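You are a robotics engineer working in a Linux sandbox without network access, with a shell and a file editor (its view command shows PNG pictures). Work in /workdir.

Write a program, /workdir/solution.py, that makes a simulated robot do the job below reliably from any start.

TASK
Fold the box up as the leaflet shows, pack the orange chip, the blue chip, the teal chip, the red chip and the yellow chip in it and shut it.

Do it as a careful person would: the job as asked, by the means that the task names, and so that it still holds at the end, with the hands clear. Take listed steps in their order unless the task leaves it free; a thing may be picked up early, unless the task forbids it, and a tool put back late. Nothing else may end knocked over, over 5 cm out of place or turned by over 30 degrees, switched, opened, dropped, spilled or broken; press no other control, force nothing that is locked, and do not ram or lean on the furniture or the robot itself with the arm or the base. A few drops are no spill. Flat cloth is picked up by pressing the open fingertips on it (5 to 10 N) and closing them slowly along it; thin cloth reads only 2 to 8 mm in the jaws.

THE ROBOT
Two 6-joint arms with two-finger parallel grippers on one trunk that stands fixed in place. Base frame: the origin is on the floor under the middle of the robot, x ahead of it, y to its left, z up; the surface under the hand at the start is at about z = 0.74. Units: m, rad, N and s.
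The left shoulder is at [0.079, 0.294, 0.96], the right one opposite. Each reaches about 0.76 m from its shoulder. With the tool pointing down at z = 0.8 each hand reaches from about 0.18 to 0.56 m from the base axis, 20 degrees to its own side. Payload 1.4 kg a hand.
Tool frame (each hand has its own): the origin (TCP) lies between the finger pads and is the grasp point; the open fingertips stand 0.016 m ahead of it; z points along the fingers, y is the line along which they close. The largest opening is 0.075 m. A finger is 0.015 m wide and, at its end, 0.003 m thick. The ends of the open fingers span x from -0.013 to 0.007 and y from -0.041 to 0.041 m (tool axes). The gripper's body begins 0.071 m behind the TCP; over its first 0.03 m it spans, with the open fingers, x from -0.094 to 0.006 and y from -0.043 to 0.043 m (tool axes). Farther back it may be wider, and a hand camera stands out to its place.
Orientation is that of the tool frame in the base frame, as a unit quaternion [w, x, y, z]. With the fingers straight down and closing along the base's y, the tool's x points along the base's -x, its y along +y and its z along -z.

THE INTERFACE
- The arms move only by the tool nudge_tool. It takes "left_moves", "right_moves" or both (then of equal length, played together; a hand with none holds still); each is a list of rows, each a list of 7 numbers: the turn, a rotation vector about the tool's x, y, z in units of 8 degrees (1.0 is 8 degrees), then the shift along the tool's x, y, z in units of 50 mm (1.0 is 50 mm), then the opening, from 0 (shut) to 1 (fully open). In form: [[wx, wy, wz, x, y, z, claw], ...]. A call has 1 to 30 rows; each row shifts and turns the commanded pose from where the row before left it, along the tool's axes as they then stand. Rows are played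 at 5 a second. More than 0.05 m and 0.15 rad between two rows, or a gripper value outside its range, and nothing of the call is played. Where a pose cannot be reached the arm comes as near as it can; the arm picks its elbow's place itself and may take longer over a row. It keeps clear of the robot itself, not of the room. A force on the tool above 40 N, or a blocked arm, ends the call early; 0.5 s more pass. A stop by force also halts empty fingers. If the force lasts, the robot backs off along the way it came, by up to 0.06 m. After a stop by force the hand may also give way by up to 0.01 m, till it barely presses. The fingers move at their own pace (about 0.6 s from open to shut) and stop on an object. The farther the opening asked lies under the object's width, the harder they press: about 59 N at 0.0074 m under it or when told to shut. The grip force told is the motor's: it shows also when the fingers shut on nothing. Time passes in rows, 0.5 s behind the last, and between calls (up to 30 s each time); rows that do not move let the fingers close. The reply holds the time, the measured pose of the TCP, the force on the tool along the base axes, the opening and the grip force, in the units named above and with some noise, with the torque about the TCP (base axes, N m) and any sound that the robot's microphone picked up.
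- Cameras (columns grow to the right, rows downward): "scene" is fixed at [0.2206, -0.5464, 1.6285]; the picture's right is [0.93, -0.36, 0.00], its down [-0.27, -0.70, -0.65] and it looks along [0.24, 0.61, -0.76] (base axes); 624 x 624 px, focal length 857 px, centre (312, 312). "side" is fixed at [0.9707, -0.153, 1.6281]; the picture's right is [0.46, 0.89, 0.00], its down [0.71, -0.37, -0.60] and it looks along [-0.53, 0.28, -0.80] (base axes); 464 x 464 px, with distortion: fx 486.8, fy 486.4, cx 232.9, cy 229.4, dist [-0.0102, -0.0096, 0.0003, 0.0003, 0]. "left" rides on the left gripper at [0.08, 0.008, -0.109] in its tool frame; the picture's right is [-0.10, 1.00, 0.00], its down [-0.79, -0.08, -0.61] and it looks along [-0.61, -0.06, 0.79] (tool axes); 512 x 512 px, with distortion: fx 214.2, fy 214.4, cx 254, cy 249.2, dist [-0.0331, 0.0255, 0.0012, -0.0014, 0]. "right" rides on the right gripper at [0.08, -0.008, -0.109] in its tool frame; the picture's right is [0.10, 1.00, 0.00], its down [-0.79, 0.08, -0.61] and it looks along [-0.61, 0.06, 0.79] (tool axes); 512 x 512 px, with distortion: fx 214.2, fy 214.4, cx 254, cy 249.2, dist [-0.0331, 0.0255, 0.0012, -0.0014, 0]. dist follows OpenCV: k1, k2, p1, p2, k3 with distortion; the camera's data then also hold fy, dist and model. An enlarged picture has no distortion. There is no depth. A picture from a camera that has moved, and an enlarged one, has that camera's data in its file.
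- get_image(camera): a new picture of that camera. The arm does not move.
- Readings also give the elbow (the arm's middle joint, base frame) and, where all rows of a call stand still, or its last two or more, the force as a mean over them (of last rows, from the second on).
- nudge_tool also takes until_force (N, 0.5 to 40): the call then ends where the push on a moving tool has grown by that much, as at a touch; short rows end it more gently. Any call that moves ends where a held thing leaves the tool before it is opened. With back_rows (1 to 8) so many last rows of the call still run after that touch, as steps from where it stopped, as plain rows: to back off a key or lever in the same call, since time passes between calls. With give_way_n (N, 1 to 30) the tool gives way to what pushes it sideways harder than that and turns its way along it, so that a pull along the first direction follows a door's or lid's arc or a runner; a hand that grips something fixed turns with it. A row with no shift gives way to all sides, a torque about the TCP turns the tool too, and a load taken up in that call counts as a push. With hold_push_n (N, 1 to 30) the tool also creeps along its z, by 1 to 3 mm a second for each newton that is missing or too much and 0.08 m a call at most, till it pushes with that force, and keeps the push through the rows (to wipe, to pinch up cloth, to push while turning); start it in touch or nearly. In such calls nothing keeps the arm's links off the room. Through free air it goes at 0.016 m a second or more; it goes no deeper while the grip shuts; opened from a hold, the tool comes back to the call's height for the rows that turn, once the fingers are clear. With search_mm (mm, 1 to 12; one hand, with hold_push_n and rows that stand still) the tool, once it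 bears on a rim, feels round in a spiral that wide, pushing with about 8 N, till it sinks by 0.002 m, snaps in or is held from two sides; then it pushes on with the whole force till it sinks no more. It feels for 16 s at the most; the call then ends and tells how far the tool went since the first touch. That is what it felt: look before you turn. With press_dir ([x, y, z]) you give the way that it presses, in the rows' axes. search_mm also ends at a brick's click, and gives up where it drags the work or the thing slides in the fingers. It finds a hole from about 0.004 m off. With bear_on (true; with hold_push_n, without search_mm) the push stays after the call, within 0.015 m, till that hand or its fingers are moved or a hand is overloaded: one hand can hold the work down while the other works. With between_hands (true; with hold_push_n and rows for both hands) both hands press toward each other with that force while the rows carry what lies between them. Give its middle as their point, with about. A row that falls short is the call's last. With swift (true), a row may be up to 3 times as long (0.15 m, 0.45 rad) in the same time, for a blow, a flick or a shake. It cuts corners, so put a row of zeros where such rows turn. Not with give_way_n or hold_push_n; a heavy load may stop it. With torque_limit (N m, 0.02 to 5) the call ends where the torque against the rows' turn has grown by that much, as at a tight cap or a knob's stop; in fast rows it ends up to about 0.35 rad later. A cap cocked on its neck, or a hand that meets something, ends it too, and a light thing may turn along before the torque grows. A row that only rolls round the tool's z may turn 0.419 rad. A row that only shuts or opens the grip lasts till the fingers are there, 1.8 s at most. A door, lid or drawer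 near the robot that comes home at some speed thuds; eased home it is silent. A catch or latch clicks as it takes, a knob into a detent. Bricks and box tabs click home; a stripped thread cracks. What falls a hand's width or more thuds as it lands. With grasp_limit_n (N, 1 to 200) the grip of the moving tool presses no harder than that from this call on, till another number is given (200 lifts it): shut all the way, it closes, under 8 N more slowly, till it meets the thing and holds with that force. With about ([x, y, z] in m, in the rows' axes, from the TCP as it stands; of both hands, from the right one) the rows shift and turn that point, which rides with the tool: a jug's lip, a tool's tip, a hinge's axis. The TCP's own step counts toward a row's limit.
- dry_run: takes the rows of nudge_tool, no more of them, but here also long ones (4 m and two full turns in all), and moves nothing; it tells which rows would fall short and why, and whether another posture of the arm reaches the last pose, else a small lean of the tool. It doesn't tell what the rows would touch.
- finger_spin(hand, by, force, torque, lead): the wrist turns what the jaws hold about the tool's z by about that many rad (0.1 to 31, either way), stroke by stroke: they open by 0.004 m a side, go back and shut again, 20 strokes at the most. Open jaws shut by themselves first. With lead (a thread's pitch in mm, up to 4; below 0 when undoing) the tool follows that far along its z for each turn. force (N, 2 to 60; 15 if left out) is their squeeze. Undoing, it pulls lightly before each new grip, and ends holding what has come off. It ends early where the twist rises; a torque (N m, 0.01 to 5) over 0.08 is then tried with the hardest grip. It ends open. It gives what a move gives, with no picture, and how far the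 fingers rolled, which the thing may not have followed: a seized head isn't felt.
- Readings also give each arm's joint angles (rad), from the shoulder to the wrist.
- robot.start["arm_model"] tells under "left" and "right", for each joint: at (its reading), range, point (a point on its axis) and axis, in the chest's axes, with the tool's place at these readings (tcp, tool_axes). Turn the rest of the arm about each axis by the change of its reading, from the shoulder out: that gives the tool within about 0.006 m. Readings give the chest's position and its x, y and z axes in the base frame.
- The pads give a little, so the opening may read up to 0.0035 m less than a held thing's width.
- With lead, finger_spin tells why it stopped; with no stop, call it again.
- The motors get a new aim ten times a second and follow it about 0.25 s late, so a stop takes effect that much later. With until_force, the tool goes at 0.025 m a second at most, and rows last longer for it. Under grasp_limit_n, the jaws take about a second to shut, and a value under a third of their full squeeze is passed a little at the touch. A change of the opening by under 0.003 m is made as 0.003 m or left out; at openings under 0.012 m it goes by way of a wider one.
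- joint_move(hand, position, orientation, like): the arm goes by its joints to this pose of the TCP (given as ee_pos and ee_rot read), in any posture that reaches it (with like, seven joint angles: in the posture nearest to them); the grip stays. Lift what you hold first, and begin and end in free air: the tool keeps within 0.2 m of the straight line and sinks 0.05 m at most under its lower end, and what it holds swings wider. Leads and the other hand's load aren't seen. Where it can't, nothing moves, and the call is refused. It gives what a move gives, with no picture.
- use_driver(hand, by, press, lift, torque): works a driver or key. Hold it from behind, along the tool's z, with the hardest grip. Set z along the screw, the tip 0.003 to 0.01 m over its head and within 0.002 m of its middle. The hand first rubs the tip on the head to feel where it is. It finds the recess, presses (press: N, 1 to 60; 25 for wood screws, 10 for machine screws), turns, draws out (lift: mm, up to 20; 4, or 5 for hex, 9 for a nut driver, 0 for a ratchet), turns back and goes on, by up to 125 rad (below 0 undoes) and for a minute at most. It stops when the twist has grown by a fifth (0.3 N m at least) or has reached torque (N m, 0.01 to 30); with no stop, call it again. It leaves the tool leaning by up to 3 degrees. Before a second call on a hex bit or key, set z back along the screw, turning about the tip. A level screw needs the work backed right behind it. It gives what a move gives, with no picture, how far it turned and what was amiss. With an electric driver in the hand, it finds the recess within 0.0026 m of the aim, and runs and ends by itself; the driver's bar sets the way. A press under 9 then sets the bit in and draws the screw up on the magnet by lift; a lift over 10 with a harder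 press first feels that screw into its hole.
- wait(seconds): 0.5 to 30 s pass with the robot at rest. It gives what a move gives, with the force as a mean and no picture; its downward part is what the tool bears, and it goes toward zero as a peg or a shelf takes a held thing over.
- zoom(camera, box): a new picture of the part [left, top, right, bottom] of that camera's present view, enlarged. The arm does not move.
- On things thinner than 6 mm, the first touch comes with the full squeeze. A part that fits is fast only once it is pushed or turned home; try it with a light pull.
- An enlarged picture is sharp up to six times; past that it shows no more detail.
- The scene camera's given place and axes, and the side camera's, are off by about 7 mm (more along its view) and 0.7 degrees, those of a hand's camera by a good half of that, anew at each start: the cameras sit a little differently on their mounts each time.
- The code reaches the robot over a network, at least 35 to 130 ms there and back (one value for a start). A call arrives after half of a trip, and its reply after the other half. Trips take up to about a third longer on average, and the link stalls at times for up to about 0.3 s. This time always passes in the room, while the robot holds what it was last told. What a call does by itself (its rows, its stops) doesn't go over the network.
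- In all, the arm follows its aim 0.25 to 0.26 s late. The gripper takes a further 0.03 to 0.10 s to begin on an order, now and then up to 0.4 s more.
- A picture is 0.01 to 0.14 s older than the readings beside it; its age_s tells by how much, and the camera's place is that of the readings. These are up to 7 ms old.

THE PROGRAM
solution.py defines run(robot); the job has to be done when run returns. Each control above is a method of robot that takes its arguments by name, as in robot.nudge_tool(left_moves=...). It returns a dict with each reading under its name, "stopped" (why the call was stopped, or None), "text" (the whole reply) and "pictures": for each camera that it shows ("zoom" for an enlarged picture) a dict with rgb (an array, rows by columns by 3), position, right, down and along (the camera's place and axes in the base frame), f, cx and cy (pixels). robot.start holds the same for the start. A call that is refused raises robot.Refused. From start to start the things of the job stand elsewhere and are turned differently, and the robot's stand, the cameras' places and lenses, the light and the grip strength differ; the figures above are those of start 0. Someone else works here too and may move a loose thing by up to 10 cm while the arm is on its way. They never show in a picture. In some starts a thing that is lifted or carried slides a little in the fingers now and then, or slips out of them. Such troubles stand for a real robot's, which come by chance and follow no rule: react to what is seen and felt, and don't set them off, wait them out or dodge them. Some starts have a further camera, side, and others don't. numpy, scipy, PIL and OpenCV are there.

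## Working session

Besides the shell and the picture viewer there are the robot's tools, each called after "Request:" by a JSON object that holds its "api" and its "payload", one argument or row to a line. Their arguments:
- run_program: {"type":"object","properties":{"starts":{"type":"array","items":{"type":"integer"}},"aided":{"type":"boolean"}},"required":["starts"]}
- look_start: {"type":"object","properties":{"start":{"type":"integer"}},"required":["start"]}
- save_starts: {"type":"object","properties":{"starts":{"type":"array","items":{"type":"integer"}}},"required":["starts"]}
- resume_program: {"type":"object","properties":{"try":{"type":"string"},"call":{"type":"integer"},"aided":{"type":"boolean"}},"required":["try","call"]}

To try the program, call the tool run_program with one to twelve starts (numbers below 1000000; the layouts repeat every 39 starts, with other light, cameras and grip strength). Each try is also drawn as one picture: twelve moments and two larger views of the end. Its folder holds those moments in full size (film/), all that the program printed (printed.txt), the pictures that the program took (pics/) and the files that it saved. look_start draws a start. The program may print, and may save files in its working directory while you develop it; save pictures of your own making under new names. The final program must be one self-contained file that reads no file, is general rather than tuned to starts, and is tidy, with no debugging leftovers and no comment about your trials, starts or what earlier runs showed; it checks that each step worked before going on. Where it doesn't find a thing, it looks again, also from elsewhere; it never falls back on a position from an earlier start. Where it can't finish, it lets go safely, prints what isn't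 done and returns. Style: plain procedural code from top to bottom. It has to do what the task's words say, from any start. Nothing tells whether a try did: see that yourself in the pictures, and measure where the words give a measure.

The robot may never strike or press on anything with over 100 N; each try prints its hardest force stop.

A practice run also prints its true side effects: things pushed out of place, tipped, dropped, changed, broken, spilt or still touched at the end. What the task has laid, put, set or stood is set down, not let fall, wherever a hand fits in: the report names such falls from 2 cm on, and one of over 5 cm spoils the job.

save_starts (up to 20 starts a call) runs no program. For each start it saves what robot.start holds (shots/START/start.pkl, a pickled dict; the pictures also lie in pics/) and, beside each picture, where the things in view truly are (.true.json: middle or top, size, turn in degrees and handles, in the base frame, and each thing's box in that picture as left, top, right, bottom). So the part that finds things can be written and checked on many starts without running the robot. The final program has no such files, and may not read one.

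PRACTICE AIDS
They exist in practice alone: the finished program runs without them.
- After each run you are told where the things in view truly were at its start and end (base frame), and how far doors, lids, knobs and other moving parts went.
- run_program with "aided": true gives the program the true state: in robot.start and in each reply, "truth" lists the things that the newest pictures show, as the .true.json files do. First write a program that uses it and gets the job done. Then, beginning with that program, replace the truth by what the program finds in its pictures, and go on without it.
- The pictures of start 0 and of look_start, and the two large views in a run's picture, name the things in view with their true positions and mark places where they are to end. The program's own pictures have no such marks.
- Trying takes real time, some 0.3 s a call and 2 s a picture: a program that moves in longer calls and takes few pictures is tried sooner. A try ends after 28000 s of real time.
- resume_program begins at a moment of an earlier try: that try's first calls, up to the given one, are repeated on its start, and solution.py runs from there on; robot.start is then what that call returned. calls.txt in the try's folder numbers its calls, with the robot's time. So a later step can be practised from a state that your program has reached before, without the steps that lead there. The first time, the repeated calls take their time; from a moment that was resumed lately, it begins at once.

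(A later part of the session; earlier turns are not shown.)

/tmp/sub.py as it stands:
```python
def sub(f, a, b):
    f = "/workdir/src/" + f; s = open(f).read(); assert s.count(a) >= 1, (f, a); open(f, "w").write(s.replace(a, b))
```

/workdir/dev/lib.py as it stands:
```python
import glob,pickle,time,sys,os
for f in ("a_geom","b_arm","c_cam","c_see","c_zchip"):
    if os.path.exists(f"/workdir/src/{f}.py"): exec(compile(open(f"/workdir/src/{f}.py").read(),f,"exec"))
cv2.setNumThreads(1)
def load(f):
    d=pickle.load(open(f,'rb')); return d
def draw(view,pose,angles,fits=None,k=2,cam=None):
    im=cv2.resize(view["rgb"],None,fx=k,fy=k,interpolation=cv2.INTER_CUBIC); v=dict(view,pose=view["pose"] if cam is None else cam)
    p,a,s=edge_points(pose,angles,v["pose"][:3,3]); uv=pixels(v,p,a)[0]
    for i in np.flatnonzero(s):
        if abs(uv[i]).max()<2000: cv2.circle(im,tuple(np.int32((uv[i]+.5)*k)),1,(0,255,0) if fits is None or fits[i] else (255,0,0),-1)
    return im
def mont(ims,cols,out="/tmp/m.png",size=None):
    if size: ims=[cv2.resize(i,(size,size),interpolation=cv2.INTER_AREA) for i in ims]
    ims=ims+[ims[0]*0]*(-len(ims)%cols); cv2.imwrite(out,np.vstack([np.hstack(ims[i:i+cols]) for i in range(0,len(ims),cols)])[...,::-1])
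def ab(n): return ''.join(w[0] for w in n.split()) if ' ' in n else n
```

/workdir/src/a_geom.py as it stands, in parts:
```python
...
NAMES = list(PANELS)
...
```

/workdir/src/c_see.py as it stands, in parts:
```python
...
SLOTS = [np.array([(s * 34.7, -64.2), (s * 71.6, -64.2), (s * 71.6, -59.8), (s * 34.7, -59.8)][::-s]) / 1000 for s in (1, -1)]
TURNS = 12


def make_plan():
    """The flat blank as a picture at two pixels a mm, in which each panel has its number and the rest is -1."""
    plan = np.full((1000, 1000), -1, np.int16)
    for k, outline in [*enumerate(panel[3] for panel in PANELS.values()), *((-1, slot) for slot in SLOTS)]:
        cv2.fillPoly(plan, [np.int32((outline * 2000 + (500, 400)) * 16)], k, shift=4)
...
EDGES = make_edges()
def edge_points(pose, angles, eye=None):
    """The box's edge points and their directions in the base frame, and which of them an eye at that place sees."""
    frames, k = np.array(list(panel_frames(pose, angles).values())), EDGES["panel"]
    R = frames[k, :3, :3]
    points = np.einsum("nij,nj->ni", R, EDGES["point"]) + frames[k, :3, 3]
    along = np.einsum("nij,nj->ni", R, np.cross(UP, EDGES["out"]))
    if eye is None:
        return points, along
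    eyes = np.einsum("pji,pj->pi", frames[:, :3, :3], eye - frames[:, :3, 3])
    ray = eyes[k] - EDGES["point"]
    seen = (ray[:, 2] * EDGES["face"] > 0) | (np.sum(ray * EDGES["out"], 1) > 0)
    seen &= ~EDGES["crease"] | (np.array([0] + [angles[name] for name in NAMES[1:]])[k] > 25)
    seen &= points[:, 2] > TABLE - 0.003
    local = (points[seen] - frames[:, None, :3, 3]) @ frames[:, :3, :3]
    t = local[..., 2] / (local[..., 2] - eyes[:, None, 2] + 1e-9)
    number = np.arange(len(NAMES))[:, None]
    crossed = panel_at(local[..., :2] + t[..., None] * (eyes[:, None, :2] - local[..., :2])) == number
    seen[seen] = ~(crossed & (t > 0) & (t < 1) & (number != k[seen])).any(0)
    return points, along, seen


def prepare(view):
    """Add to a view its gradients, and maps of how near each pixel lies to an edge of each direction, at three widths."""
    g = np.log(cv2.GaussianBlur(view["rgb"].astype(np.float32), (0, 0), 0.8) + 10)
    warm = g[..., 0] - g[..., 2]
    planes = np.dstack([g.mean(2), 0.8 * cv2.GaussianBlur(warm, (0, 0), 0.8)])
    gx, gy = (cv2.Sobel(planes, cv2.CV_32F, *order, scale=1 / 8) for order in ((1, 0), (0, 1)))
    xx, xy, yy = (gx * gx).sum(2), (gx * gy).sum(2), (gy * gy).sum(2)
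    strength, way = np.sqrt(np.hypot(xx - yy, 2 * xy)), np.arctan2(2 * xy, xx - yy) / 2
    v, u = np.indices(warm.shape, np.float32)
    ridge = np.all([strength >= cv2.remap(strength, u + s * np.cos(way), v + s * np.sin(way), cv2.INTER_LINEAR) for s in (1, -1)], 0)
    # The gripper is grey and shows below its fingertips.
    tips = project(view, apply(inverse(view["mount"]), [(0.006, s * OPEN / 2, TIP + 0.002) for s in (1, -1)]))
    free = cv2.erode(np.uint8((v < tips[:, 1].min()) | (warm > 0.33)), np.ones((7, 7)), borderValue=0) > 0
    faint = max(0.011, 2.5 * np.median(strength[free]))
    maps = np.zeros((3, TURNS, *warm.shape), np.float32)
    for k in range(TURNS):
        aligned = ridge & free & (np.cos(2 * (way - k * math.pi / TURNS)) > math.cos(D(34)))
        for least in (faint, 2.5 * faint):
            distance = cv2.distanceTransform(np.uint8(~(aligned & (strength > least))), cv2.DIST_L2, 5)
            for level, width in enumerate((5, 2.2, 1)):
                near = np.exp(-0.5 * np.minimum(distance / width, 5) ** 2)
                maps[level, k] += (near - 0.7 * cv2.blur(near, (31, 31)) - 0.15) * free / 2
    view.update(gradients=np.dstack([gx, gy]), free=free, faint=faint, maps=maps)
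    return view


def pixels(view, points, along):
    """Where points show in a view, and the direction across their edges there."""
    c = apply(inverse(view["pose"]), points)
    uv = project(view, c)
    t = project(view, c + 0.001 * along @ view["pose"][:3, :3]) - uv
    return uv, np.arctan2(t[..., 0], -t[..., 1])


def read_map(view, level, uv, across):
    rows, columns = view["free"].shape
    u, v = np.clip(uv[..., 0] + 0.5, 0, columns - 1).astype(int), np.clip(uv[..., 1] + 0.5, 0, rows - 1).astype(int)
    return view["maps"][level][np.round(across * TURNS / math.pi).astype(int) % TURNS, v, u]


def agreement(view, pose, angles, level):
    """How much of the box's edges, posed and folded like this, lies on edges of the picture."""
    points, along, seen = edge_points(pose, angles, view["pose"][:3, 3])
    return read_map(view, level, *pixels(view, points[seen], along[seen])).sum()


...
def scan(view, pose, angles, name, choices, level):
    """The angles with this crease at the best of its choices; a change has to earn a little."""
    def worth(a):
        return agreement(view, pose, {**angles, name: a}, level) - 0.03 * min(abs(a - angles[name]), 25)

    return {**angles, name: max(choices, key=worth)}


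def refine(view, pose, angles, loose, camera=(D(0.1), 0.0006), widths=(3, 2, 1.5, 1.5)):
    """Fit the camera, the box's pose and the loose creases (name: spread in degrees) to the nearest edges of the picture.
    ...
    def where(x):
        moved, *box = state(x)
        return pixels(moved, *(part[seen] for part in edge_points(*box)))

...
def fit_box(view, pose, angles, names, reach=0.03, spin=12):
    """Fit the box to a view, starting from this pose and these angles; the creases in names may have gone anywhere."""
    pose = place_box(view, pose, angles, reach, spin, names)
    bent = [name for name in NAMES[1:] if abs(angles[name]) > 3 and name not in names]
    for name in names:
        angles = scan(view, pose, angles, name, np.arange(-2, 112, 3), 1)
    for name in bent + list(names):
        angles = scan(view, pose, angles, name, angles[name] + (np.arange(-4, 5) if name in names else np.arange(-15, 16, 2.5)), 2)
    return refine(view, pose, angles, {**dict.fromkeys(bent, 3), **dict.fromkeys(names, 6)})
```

```bash
cd /workdir; cat > /tmp/e.py <<'E'
exec(open('/tmp/sub.py').read())
sub('c_see.py','''    return read_map(view, level, *pixels(view, points[seen], along[seen])).sum()''','''    weight = np.where(EDGES["crease"], 0.3, 1) / np.repeat(np.maximum(seen[::2] * 1 + seen[1::2], 1), 2)
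    return read_map(view, level, *pixels(view, points[seen], along[seen])) @ weight[seen]''')
sub('c_see.py','max(0.011, 2.5 * np.median','max(0.011, 1.9 * np.median')
sub('c_see.py','''    seen &= ~EDGES["crease"] | (np.array([0] + [angles[name] for name in NAMES[1:]])[k] > 25)''','''    seen &= ~EDGES["crease"] | (np.array([0] + [angles[name] for name in NAMES[1:]])[k] > 45)''')
sub('c_see.py','''    for name in names:
        angles = scan(view, pose, angles, name, np.arange(-2, 112, 3), 1)
    for name in bent + list(names):
        angles = scan(view, pose, angles, name, angles[name] + (np.arange(-4, 5) if name in names else np.arange(-15, 16, 2.5)), 2)
    return refine(view, pose, angles, {**dict.fromkeys(bent, 3), **dict.fromkeys(names, 6)})''','''    for name in bent:
        angles = scan(view, pose, angles, name, angles[name] + np.arange(-12, 13, 2), 2)
    guesses = [angles]
    if len(names) > 1:
        guesses += [{**angles, **guess} for guess in GUESSES if names[0] in guess]
        for name in names:
            guesses = [scan(view, pose, guess, name, guess[name] + np.arange(-24, 25, 3), 1) for guess in guesses]
    elif names:
        choices = [{**angles, names[0]: a} for a in np.arange(-2, 112, 2)]
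        worth = np.array([agreement(view, pose, guess, 1) + agreement(view, pose, guess, 2) for guess in choices])
        peaks = np.flatnonzero(worth == maximum_filter(worth, 5))
        guesses = [choices[k] for k in peaks[np.argsort(-worth[peaks])[:3]]]
    fits = [refine(view, pose, guess, {**dict.fromkeys(bent, 3), **dict.fromkeys(names, 6)}) for guess in guesses]
    for fit in filter(None, fits):
        fit["worth"] = sum(agreement(dict(view, pose=fit["camera"]), fit["pose"], fit["angles"], level) for level in (1, 2))
    return max(filter(None, fits), key=lambda fit: fit["worth"], default=None)''')
sub('c_see.py','TURNS = 12\n','''TURNS = 12
# Where creases that hang on one another tend to end up.
WRAPPED = {"front wall": 89, "wall top": 84, "inner wall": 96, "right front ear": 90, "left front ear": 90, "right side": 89, "left side": 89}
GUESSES = [WRAPPED, {**WRAPPED, "wall top": 70, "inner wall": 107}, {"front wall": 30, "wall top": 70, "inner wall": 5},
           {"front wall": 55, "wall top": 75, "inner wall": 45}, {"back wall": 35, "lid": 0}, {"back wall": 56, "lid": 54},
           {"back wall": 88, "lid": 93, "flap": 86}]
''')
E
python3 /tmp/e.py; export OMP_NUM_THREADS=1; time python3 dev/t2.py '094*' '088*'
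```

```text
094_start17/0190 l [0.5 1.2] 0.0 430 499 [('ls', 18, 9)] []
094_start17/0483 l [1.8 1.8] 0.2 431 556 [('fw', 89, 90), ('wt', 76, 70), ('iw', 109, 107)] []
094_start17/0496 l [2.3 0.5] -0.2 472 580 [('fw', 89, 89), ('wt', 88, 86), ('iw', 106, 93)] []
094_start17/0518 l [ 1.7 -0.2] -0.1 522 661 [('rw', 92, 38)] [('rfe', 78, 90)]
094_start17/0650 l [0.9 2.6] -0.0 336 433 [('lw', 107, 91)] []
094_start17/0898 r [1.1 1.9] 0.1 476 785 [('bw', 44, 58), ('lid', 54, 53)] [('iw', 103, 92), ('flap', 76, 30), ('rfe', 103, 90), ('rw', 99, 90), ('lfe', 101, 90), ('lw', 83, 90)]
094_start17/0938 r [1.7 0.4] 0.4 420 731 [('bw', 54, 87), ('lid', 39, 56)] [('iw', 103, 92), ('flap', 31, -20), ('lfe', 102, 90), ('lw', 96, 88)]
094_start17/0956 r [0.8 0. ] 0.1 435 721 [('bw', 53, 62), ('lid', 56, 57)] [('iw', 101, 91), ('flap', -32, -19), ('lfe', 102, 90), ('lw', 77, 87)]
094_start29/0111 l [ -2.2 -14.4] -0.1 128 362 [] []
094_start29/0158 l [0.6 1.5] 0.3 324 426 [('ls', 108, 85)] []
094_start29/0460 l [2.  0.7] 0.7 369 550 [('fw', 90, 90), ('wt', 75, 70), ('iw', 107, 108)] []
094_start29/0473 l [1.1 0.2] 0.3 472 582 [('fw', 89, 89), ('wt', 86, 84), ('iw', 108, 95)] []
094_start29/0484 l [-2.   3.7] -0.3 459 674 [('rw', 32, 0)] []
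094_start29/0493 l [-1.3  4.6] 0.2 458 647 [('rw', 28, 5)] []
094_start29/0503 l [-2.5  3.5] 0.0 490 682 [('rw', 95, 28)] []
094_start6/0109 l [ 103.7 -114. ] -1.7 76 396 [] []
094_start6/0170 l [1.8 1.2] 0.3 303 441 [('rs', 108, 85)] []
094_start6/0491 l [1.  1.3] 0.2 453 544 [('fw', 90, 90), ('wt', 87, 70), ('iw', 96, 107)] []
094_start6/0502 l [1.6 0.3] 0.1 493 569 [('fw', 89, 89), ('wt', 86, 81), ('iw', 108, 98)] []
094_start6/0511 l [1.7 1.8] -0.2 433 487 [('rw', 14, 7)] [('rfe', 77, 90)]
094_start6/0581 l [1.3 4.4] 0.3 324 393 [('lw', 23, 20)] []
094_start6/0591 l [1.1 4.9] -0.6 342 395 [('lw', 40, 41)] []
094_start6/0877 r [0.9 3.2] 0.0 452 715 [('bw', 43, 58), ('lid', 55, 52)] [('wt', 92, 82), ('flap', 77, 29), ('rw', 76, 87), ('lw', 79, 87)]
094_start6/0957 r [0.8 2.2] -0.1 573 770 [('bw', 53, 87), ('lid', 52, 55)] [('iw', 107, 95), ('rfe', 100, 90), ('lfe', 100, 90)]
094_start9/0221 l [-1.4  3.7] 0.0 390 479 [('ls', 22, 16)] []
094_start9/0512 l [0.5 0.6] 0.3 413 539 [('fw', 89, 89), ('wt', 89, 81), ('iw', 97, 98)] []
094_start9/0521 l [ 1.  -0.3] -0.1 429 567 [('fw', 89, 89), ('wt', 88, 82), ('iw', 106, 97)] []
094_start9/0530 l [1.2 3.2] 0.7 434 640 [('rw', 20, 5)] []
094_start9/0674 l [-2.3  1.8] -0.3 467 673 [('flap', 27, 19)] []
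094_start9/0698 l [-0.1  0.7] 0.3 447 729 [('bw', 21, 35), ('lid', 24, 0)] [('flap', 74, 63), ('lfe', 82, 90)]
094_start9/0865 r [1.2 2.7] -0.1 510 775 [('bw', 48, 57), ('lid', 56, 53)] [('wt', 92, 83), ('iw', 104, 96), ('flap', 68, 27), ('lw', 78, 89)]
094_start9/0905 r [-0.1  0.8] -0.2 508 772 [('bw', 55, 86), ('lid', 53, 55)] [('iw', 105, 95), ('flap', 32, -16)]
094_start9/0923 r [0.5 2.8] 0.4 518 746 [('bw', 54, 60), ('lid', 55, 57)] [('wt', 93, 85), ('rfe', 98, 90), ('rw', 76, 85), ('lbe', 90, 105)]
088_start0/0111 l [-107.   -79.6] -2.0 83 281 [] []
088_start23/0110 l [122.6 -59.2] -4.0 60 382 [] []
088_start23/0523 r [1.6 4.3] -0.1 413 622 [('fw', 0, 0)] []
088_start23/0578 r [1.4 5.1] 0.1 356 541 [('fw', 46, 45)] []
088_start23/0628 l [ 1.6 -0.5] -0.1 457 572 [('fw', 36, 22), ('wt', 73, 88), ('iw', 4, 2)] []
088_start23/0632 r [1.  5.2] -0.2 466 617 [('fw', 23, 22)] []
bad 48 of 406 other 75 time 0.5 fit share [0.36 0.67 0.79]
088_start0 l [ 0.1 -1.1 -0.1] [0.6 0.6 0.2]
088_start23 l [1.1 0.  0. ] [0.4 0.7 0.2] r [ 1.4  5.1 -0.1] [0.3 0.2 0.1]
088_start29 l [-1.2  0.6  0.1] [1.1 0.7 0.4] r [ 0.8  1.3 -0.3] [0.4 1.4 0.3]
088_start38 l [-0.1  0.5 -0. ] [0.6 0.6 0.3]
094_start17 l [1.5 0.1 0.1] [0.7 1.  0.4] r [1.4 1.1 0.1] [0.8 1.1 0.1]
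094_start29 l [-1.2  1.2  0.1] [1.3 0.9 0.3] r [ 1.9  1.5 -0.6] [1.7 0.8 0.3]
094_start6 l [ 1.3  1.2 -0.2] [0.6 0.8 0.4] r [ 0.8  2.5 -0.3] [0.7 0.6 0.3]
094_start9 l [0.1 2.  0. ] [1.3 1.3 0.3] r [0.7 2.5 0. ] [0.7 0.7 0.4]
{'s': (0.3, 2.3), 'be': (-0.6, 1.1), 'fe': (0.9, 1.3), 'wt': (1.9, 5.9), 'fw': (-0.1, 1.5), 'iw': (3.8, 12.2), 'w': (0.8, 8.5), 'flap': (-0.5, 4.3), 'bw': (-8.9, 32.3), 'lid': (-1.2, 18.5)}
real	1m42.175s
user	3m16.917s
sys	0m4.229s
```

```bash
cd /workdir; ls -la src dev; wc -l src/*.py
```

```text
dev:
total 3716
drwxr-xr-x 2 agent agent    4096 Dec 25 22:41 .
drwxr-xr-x 9 agent agent    4096 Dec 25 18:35 ..
-rwxr-xr-x 1 agent agent     130 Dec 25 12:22 b.sh
-rw-r--r-- 1 agent agent    4996 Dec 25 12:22 base.py
-rw-r--r-- 1 agent agent 1817638 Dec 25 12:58 cal12.pkl
-rw-r--r-- 1 agent agent 1817638 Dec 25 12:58 cal37.pkl
-rw-r--r-- 1 agent agent     876 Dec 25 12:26 dbg.py
-rw-r--r-- 1 agent agent    1025 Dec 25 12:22 e1.py
-rw-r--r-- 1 agent agent    2633 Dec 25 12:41 e2.py
-rw-r--r-- 1 agent agent    1304 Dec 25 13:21 e3.py
-rw-r--r-- 1 agent agent     253 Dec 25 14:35 e4.py
-rw-r--r-- 1 agent agent     419 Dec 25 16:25 e5.py
-rw-r--r-- 1 agent agent    1303 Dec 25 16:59 e6.py
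-rw-r--r-- 1 agent agent    2234 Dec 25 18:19 e7.py
-rw-r--r-- 1 agent agent   20262 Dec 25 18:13 g.py
-rw-r--r-- 1 agent agent    5045 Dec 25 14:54 g3.py
-rw-r--r-- 1 agent agent    3404 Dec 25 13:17 h.py
-rw-r--r-- 1 agent agent    1867 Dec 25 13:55 kin.py
-rwxr-xr-x 1 agent agent     895 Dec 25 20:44 l.sh
-rw-r--r-- 1 agent agent    1048 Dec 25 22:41 lib.py
-rw-r--r-- 1 agent agent    1659 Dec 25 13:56 mkcal.py
-rw-r--r-- 1 agent agent     528 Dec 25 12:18 mont.py
-rw-r--r-- 1 agent agent    7106 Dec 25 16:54 mv.py
-rw-r--r-- 1 agent agent    3116 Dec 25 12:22 mv0.py
-rw-r--r-- 1 agent agent    6242 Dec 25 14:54 mv3.py
-rw-r--r-- 1 agent agent    6750 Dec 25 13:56 mv_old.py
-rw-r--r-- 1 agent agent    4961 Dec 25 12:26 see.py
-rw-r--r-- 1 agent agent    2234 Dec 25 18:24 shut_ok.py
-rw-r--r-- 1 agent agent     738 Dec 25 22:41 t1.py
-rw-r--r-- 1 agent agent    2174 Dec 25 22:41 t2.py
-rw-r--r-- 1 agent agent    1126 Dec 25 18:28 top.py
-rwxr-xr-x 1 agent agent     279 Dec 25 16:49 v.sh
-rw-r--r-- 1 agent agent     527 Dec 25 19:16 vm.py

src:
total 104
drwxr-xr-x 2 agent agent  4096 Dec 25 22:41 .
drwxr-xr-x 9 agent agent  4096 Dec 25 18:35 ..
-rw-r--r-- 1 agent agent  5181 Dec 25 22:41 a_geom.py
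-rwxr-xr-x 1 agent agent   133 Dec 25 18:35 b.sh
-rw-r--r-- 1 agent agent 10938 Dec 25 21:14 b_arm.py
-rw-r--r-- 1 agent agent  7530 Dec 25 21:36 c_cam.py
-rw-r--r-- 1 agent agent 12707 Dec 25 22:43 c_see.py
-rw-r--r-- 1 agent agent 19079 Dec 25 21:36 d_fold.py
-rw-r--r-- 1 agent agent  9689 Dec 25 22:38 e_pack.py
-rw-r--r-- 1 agent agent   530 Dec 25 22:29 x1.py
-rw-r--r-- 1 agent agent  2884 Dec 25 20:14 y_truth.py
-rw-r--r-- 1 agent agent  7489 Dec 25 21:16 z_dev.py
  154 src/a_geom.py
  244 src/b_arm.py
  144 src/c_cam.py
  223 src/c_see.py
  365 src/d_fold.py
  223 src/e_pack.py
   10 src/x1.py
   37 src/y_truth.py
   96 src/z_dev.py
 1496 total
```

```bash
cd /workdir/src; cat a_geom.py b_arm.py
```

```text
"""Fold a roll-end mailer from its flat blank, pack five chips in it and shut it.

Poses are 4x4 matrices in the base frame; lengths are in m and angles in rad unless they pass through D().
The box's own frame has x to its right, y toward the lid and its origin in the middle of its floor.
"""
import math
import re

import cv2
import numpy as np
from scipy.ndimage import maximum_filter
from scipy.optimize import least_squares
from scipy.spatial.transform import Rotation

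D = math.radians
UP = np.array([0.0, 0.0, 1.0])
TABLE = 0.74
CARD = 0.003
TIP = 0.016
OPEN = 0.075


class Blocked(Exception):
    """A move was out of reach or ended early."""


class Stuck(Exception):
    """A step did not work, also when it was tried again."""


# ---------------------------------------------------------------- geometry

def unit(v):
    v = np.asarray(v, float)
    return v / np.linalg.norm(v)


def wrap(angle):
    return (angle + math.pi) % (2 * math.pi) - math.pi


def turn(vec):
    return cv2.Rodrigues(np.asarray(vec, float))[0]


def turn_of(R):
    return Rotation.from_matrix(R).as_rotvec()


def frame(R=np.eye(3), p=(0, 0, 0)):
    T = np.eye(4)
    T[:3, :3], T[:3, 3] = R, p
    return T


def inverse(T):
    return frame(T[:3, :3].T, -T[:3, :3].T @ T[:3, 3])


def apply(T, points):
    return np.asarray(points, float) @ T[:3, :3].T + T[:3, 3]


def twist(x):
    return frame(turn(x[:3]), x[3:6])


def twist_of(T):
    return np.r_[turn_of(T[:3, :3]), T[:3, 3]]


def shifted(T, v):
    return frame(T[:3, :3], T[:3, 3] + v)


def lifted(T, dz):
    return shifted(T, dz * UP)


def hinge(point, axis, angle):
    R = turn(np.asarray(axis, float) * angle)
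    return frame(R, point - R @ point)


def flat_pose(x, y, yaw, z=TABLE + CARD / 2):
    return frame(turn(UP * yaw), (x, y, z))


def yaw_of(T):
    return math.atan2(T[1, 0], T[0, 0])


def tool_axes(heading, pitch=0.0, lean=0.0):
    """Fingers down with the camera looking toward heading; pitch swings the tips that way, lean to its left."""
    return turn(UP * heading) @ turn([lean, 0, 0]) @ turn([0, -pitch, 0]) @ np.diag([-1.0, 1, -1])


def tip_at(point, R, tip=(0.004, 0, TIP)):
    """The tool pose with axes R that has the given point of the tool at point."""
    return frame(R, point - R @ tip)


# ---------------------------------------------------------------- the blank

def make_panels():
    """name: (parent, point on the crease, crease axis, outline), for the flat blank."""
    def whole(half):
        return half + [(-x, y) for x, y in half[::-1]]

    def own(s, points):
        return [(s * x, y) for x, y in points][::s]

    panels = {
        "floor": (None, (0, 0), (1, 0), whole([(96.5, -69), (96.5, 69)])),
        "front wall": ("floor", (0, -69), (-1, 0), whole([(97.9, -114.2), (97.9, -76), (96.5, -69)])),
        "wall top": ("front wall", (0, -114.2), (-1, 0), whole([(93.3, -120.9), (93.6, -114.2)])),
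        "inner wall": ("wall top", (0, -120.9), (-1, 0),
                       whole([(35.2, -162.5), (37, -165.5), (68.8, -165.5), (70.6, -162.5), (90.9, -162.5), (93.3, -120.9)])),
        "back wall": ("floor", (0, 69), (1, 0), whole([(96.5, 69), (96.5, 114)])),
        "lid": ("back wall", (0, 114), (1, 0), whole([(92.5, 114), (92.5, 242.2)])),
        "flap": ("lid", (0, 242.2), (1, 0), whole([(87.3, 242.2), (75.8, 278.8)])),
    }
    for tag, s in (("right", 1), ("left", -1)):
        panels[tag + " side"] = ("floor", (s * 96.5, 0), (0, -s),
                                 own(s, [(96.5, -65.8), (141.5, -65.8), (141.5, 65.8), (96.5, 65.8)]))
        panels[tag + " front ear"] = (tag + " side", (s * 119.6, -65.6), (-1, 0),
                                      own(s, [(99.8, -123.4), (129.4, -123.4), (139.4, -103.8), (139.4, -65.6), (99.8, -65.6)]))
        panels[tag + " back ear"] = (tag + " side", (s * 119.6, 65.6), (1, 0),
                                     own(s, [(99.8, 65.6), (139.6, 65.6), (139.6, 98.1), (129.6, 117.9), (99.8, 117.9)]))
        panels[tag + " wing"] = ("lid", (s * 92.3, 190), (0, -s),
                                 own(s, [(92.3, 120.2), (99, 121.7), (106.5, 127), (114.1, 135), (129.3, 162.1), (129.3, 221.1), (92.3, 235.5)]))
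    return {name: (parent, np.r_[point, 0] / 1000, np.r_[axis, 0.0], np.array(outline) / 1000)
            for name, (parent, point, axis, outline) in panels.items()}


PANELS = make_panels()
NAMES = list(PANELS)
OUTLINE = np.array([(x, y, 0) for panel in PANELS.values() for x, y in panel[3]])
MIDDLE = np.array([0, 0.057, 0])
BOX = {"pose": None, "angles": dict.fromkeys(NAMES[1:], 0.0)}


def panel_frames(pose, angles):
    """For each panel, the map from flat-blank coordinates to the frame that pose is given in; angles in degrees."""
    frames = {}
    for name, (parent, point, axis, _) in PANELS.items():
        frames[name] = pose if parent is None else frames[parent] @ hinge(point, axis, D(angles.get(name, 0)))
    return frames


def crease_frame(name, pose):
    """A frame on the table at this panel's crease, with x pointing out over the panel."""
    _, point, axis, _ = PANELS[name]
    return pose @ frame(turn(UP * math.atan2(axis[0], -axis[1])), point)
# ---------------------------------------------------------------- the arms

SHOULDER = {"left": np.array([0.06, 0.3, 0.96]), "right": np.array([0.06, -0.3, 0.96])}
LOW = np.array([-2.55, -1.5, 0.12, -1.52, 0.06, -2.04])
HIGH = np.array([2.55, 2.03, 3.03, 1.52, 3.08, 2.04])
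# An arm at the joint angles HOME, from its shoulder: a point on each axis with that axis, and the tool.
HOME = np.array([0, 0, 1, 1, 1, 0]) * math.pi / 2
JOINTS = np.array([[[0, 0, 0], [0, 0, -1]], [[0.02, 0, 0], [0, 1, 0]], [[0.02, 0, 0.264], [0, 1, 0]],
                   [[0.265, 0, 0.324], [0, 1, 0]], [[0.265, 0, 0.25], [1, 0, 0]], [[0.265, 0, 0.25], [0, 0, 1]]])
TOOL = frame(np.diag([-1.0, 1, -1]), (0.221, 0, 0.0837))
# Give per N m of each joint: of its motor, which the readings show, and of its gear, which they do not.
SOFT = np.array([0.0038, 0.0035, 0.005, 0.06, 0.057, 0.1])
SAG = np.radians([0, 0.04, 0.1, 0.6, 0.4, 0])
PARK = {"left": frame(tool_axes(0.6, 0.4), (0.33, 0.52, 0.95)), "right": frame(tool_axes(0, 0.4), (0.36, -0.3, 0.95))}
NOW = {}
ARMS = {}


def fk(hand, q):
    """The tool pose for six joint angles, and each joint's point and axis."""
    T, joints = frame(p=SHOULDER[hand]), []
    for (point, axis), angle in zip(JOINTS, q - HOME):
        joints.append((apply(T, point), T[:3, :3] @ axis))
        T = T @ hinge(point, axis, angle)
    return T @ TOOL, joints


def ik(hand, T):
    """Joint angles for a tool pose, elbow up; None where it is too far."""
    w = apply(T, (-0.044, 0, -0.1663)) - SHOULDER[hand]
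    azimuth = math.atan2(w[1], w[0])
    R = turn(UP * -azimuth) @ T[:3, :3]
    pitch, lean = math.atan2(R[0, 2], -R[2, 2]), math.asin(np.clip(R[1, 2], -1, 1))
    x, z = math.hypot(w[0], w[1]) - 0.02 - 0.074 * math.sin(pitch), w[2] + 0.074 * math.cos(pitch)
    upper, fore, kink = 0.264, math.hypot(0.245, 0.06), math.atan2(0.06, 0.245)
    c = (x * x + z * z - upper ** 2 - fore ** 2) / (2 * upper * fore)
    if abs(c) >= 1:
        return None
    bend = math.acos(c)
    shoulder = math.atan2(x, z) - math.atan2(fore * math.sin(bend), upper + fore * math.cos(bend))
    rest = turn([-lean, 0, 0]) @ turn([0, pitch, 0]) @ R
    return np.array([-azimuth, shoulder, bend + kink, math.pi - pitch - shoulder - bend - kink, math.pi / 2 + lean,
                     math.atan2(-rest[0, 1], rest[1, 1])])


def sag(T, joints):
    """How far the arm's own weight bends its gears."""
    points, axes = np.array(joints).transpose(1, 0, 2)
    masses = [(1.47, (points[1] + points[2]) / 2, 2), (0.98, (points[2] + points[3]) / 2, 3), (0.87, points[4], 4),
              (0.7, apply(T, (-0.04, 0, -0.1)), 6)]
    levers = np.array([sum(kg * (p - points[j]) for kg, p, borne_by in masses if j < borne_by) for j in range(6)])
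    return -9.81 * SAG * (axes[:, 0] * levers[:, 1] - axes[:, 1] * levers[:, 0])


def margin(hand, T):
    """How far, in rad, the pose lies inside the joints' ranges."""
    q = ik(hand, T)
    return -9 if q is None else min((q - LOW).min(), (HIGH - q).min())


def radial(hand, point):
    return math.atan2(*(point - SHOULDER[hand])[1::-1])


def radius(hand, point):
    return np.linalg.norm((point - SHOULDER[hand])[:2])


def far_pitch(point, least):
    """How many degrees the right hand has to be tipped out to reach a point near the table."""
    return max(least, 31 + (radius("right", point) - 0.6) * 230)


def read_pose(hand):
    w, x, y, z = NOW["reply"][hand + "_ee_rot"]
    return frame(Rotation.from_quat([x, y, z, w]).as_matrix(), NOW["reply"][hand + "_ee_pos"])


def read_gap(hand):
    return NOW["reply"][hand + "_finger_gap"]


def read_grip(hand):
    return NOW["reply"][hand + "_grip_force"]


def true_pose(hand):
    """Where the tool really is, by its readings, the calibration and the load that the motors show."""
    arm = ARMS[hand]
    q = ik(hand, read_pose(hand))
    bent = SAG / SOFT * (q - ik(hand, arm["aim"]) + arm["bias"])
    return lifted(arm["shift"] @ fk(hand, q + arm["offsets"] + sag(*fk(hand, q)) + bent)[0], arm["level"])


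def aim_for(hand, T, load=None):
    """The command that puts the real tool at T while it bears load: (force on the tool, its point in the tool)."""
    arm = ARMS[hand]
    q = ik(hand, inverse(arm["shift"]) @ lifted(T, -arm["level"]))
    if q is not None:
        pose, joints = fk(hand, q)
        q = q - arm["offsets"] - sag(pose, joints) + arm["trim"]
        if load is not None:
            q -= (SOFT + SAG) * [np.cross(apply(pose, load[1]) - point, load[0]) @ axis for point, axis in joints]
    if q is None or (q < LOW).any() or (q > HIGH).any() or ik(hand, fk(hand, q)[0]) is None:
        raise Blocked(f"the {hand} hand cannot reach {T[:3, 3].round(2)}")
    return fk(hand, q)[0]


def between(hand, a, b, step, swing):
    """Poses from a to b on a straight line, turning the way the joints would."""
    qa, qb = ik(hand, a), ik(hand, b)
    n = max(1, math.ceil(np.linalg.norm(b[:3, 3] - a[:3, 3]) / step), math.ceil(np.linalg.norm(turn_of(a[:3, :3].T @ b[:3, :3])) / swing))
    if n > 3:
        n = max(n, math.ceil(abs(qb - qa).max() / swing))
    while True:
        poses = [frame(fk(hand, qa + (qb - qa) * t)[0][:3, :3], a[:3, 3] + (b[:3, 3] - a[:3, 3]) * t) for t in np.arange(1, n + 1) / n]
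        if all(np.linalg.norm(turn_of(p[:3, :3].T @ q[:3, :3])) < 0.148 for p, q in zip([a] + poses, poses)):
            return poses
        n += 1


def rows_for(start, path):
    rows = []
    for pose, gap in path:
        d = twist_of(inverse(start) @ pose)
        rows.append([*map(float, d[:3] / D(8)), *map(float, d[3:] / 0.05), float(np.clip(gap / OPEN, 0, 1))])
        start = pose
    return rows


def move(hand, poses, gap=None, load=None, step=0.03, swing=0.12, holding=False, **options):
    """Take the real tool through poses; gap and load hold for all of them or are given for each."""
    arm = ARMS[hand]
    poses = [poses] if isinstance(poses, np.ndarray) else poses
    gaps = np.broadcast_to(arm["gap"] if gap is None else gap, len(poses))
    loads = load if isinstance(load, list) else [load] * len(poses)
    path, last, last_gap = [], arm["aim"], gaps[0]
    for pose, gap, load in zip(poses, gaps, loads):
        part = between(hand, last, aim_for(hand, pose, load), step, swing)
        path += zip(part, np.linspace(last_gap, gap, len(part) + 1)[1:])
        last, last_gap = part[-1], gap
    slips = 0
    while path:
        reply = NOW["reply"] = NOW["robot"].nudge_tool(**{hand + "_moves": rows_for(arm["aim"], path[:30])}, **options)
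        NOW["clicks"] += reply["text"].count("click")
        arm["aim"], arm["gap"] = path[:30][-1]
        stopped = reply["stopped"] or ("out of reach" if "out of reach" in reply["text"] else "")
        if not stopped:
            path = path[30:]
            continue
        # A stop sets the commands of both hands back to where the hands stand.
        other = "left" if hand == "right" else "right"
        pressing = ARMS[other]["aim"]
        for reset in (hand, other) if reply["stopped"] else (hand,):
            ARMS[reset].update(aim=read_pose(reset), unsure=True)
        slips += 1
        # Card that slides between the fingers ends a call too, which matters only when something is carried.
        if holding or slips > 8 or "held thing" not in stopped:
            arm["gap"] = min(read_gap(hand), OPEN) if read_grip(hand) < 15 else 0
            raise Blocked(stopped)
        if np.linalg.norm((pressing - ARMS[other]["aim"])[:3, 3]) > 0.005:
            back = [(pose, ARMS[other]["gap"]) for pose in between(other, ARMS[other]["aim"], pressing, step, swing)]
            NOW["robot"].nudge_tool(**{other + "_moves": rows_for(ARMS[other]["aim"], back)})
            ARMS[other]["aim"] = pressing
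        row = re.search(r"row (\d+)", stopped)
        path = path[min(int(row[1]) if row else 30, len(path)) - 1:]
        path = [(pose, path[0][1]) for pose in between(hand, arm["aim"], path[0][0], step, swing)] + path[1:]


def can_go(hand, poses):
    """Whether the hand gets through these poses within its reach and clear of the robot."""
    try:
        aims = [ARMS[hand]["aim"]] + [aim_for(hand, T) for T in poses]
    except Blocked:
        return False
    path = [(pose, OPEN) for a, b in zip(aims, aims[1:]) for pose in between(hand, a, b, 0.05, 0.14)[::-3][::-1]]
    try:
        return "short" not in NOW["robot"].dry_run(**{hand + "_moves": rows_for(aims[0], path)})["text"]
    except NOW["robot"].Refused:
        return False


def settle(hand, T, gap=None, **options):
    """Go to T in free air and trim away the error that the joints' friction leaves."""
    arm = ARMS[hand]
    arm["trim"] = arm["bias"]
    move(hand, [T] * 2, gap, **options)
    arm["trim"] = np.clip(ik(hand, arm["aim"]) - ik(hand, read_pose(hand)), -0.03, 0.03)
    arm["bias"] = 0.7 * arm["bias"] + 0.3 * arm["trim"]


def correct(hand, T, gain):
    """Trim the next commands by a share of the way that is still missing to T."""
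    arm = ARMS[hand]
    error = ik(hand, inverse(arm["shift"]) @ T) - ik(hand, inverse(arm["shift"]) @ true_pose(hand))
    most = np.array([0.02, 0.02, 0.025, 0.12, 0.12, 0.05])
    arm["trim"] = np.clip(arm["trim"] + gain * error, -most, most)


def restate(hand):
    """Rows are relative, and a stop leaves their origin unsure; a joint move in free air fixes it again."""
    T = read_pose(hand)
    x, y, z, w = map(float, Rotation.from_matrix(T[:3, :3]).as_quat())
    NOW["reply"] = NOW["robot"].joint_move(hand=hand, position=T[:3, 3].tolist(), orientation=[w, x, y, z],
                                           like=NOW["reply"][hand + "_joint angles"])
    ARMS[hand].update(aim=T, unsure=False)


def rise(hand, height=0.085):
    """Go straight up until the fingertips are this high above the table, tipping the hand out where reach asks for it."""
    T = true_pose(hand)
    dz = TABLE + TIP + height - T[2, 3]
    if dz > 0.003:
        axis = np.cross(T[:3, 3] - SHOULDER[hand], UP)
        tipped = [lifted(frame(turn(unit(axis) * a) @ T[:3, :3], T[:3, 3]), dz) for a in (0, 0.15, 0.3, 0.45)]
        move(hand, max(tipped, key=lambda U: min(margin(hand, U), 0.12, margin(hand, T))))
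    if ARMS[hand]["unsure"]:
        restate(hand)


def hover(hand, T, gap=None, height=0.085):
    """Rise to the travelling height and go over T."""
    rise(hand, height)
    move(hand, lifted(T, max(0, TABLE + TIP + height - T[2, 3])), gap)


def park(hand, height=0.12):
    rise(hand, height)
    move(hand, PARK[hand])


def let_go(hand):
    """Open the fingers, take the load off the hand and lift it."""
    ARMS[hand]["trim"] = ARMS[hand]["bias"]
    for _ in range(3):
        try:
            move(hand, [lifted(true_pose(hand), 0.003)] * 2, min(read_gap(hand) + 0.014, OPEN), grasp_limit_n=200)
            return rise(hand)
        except Blocked:
            continue


def wait(seconds):
    NOW["reply"] = NOW["robot"].wait(seconds=seconds)
```

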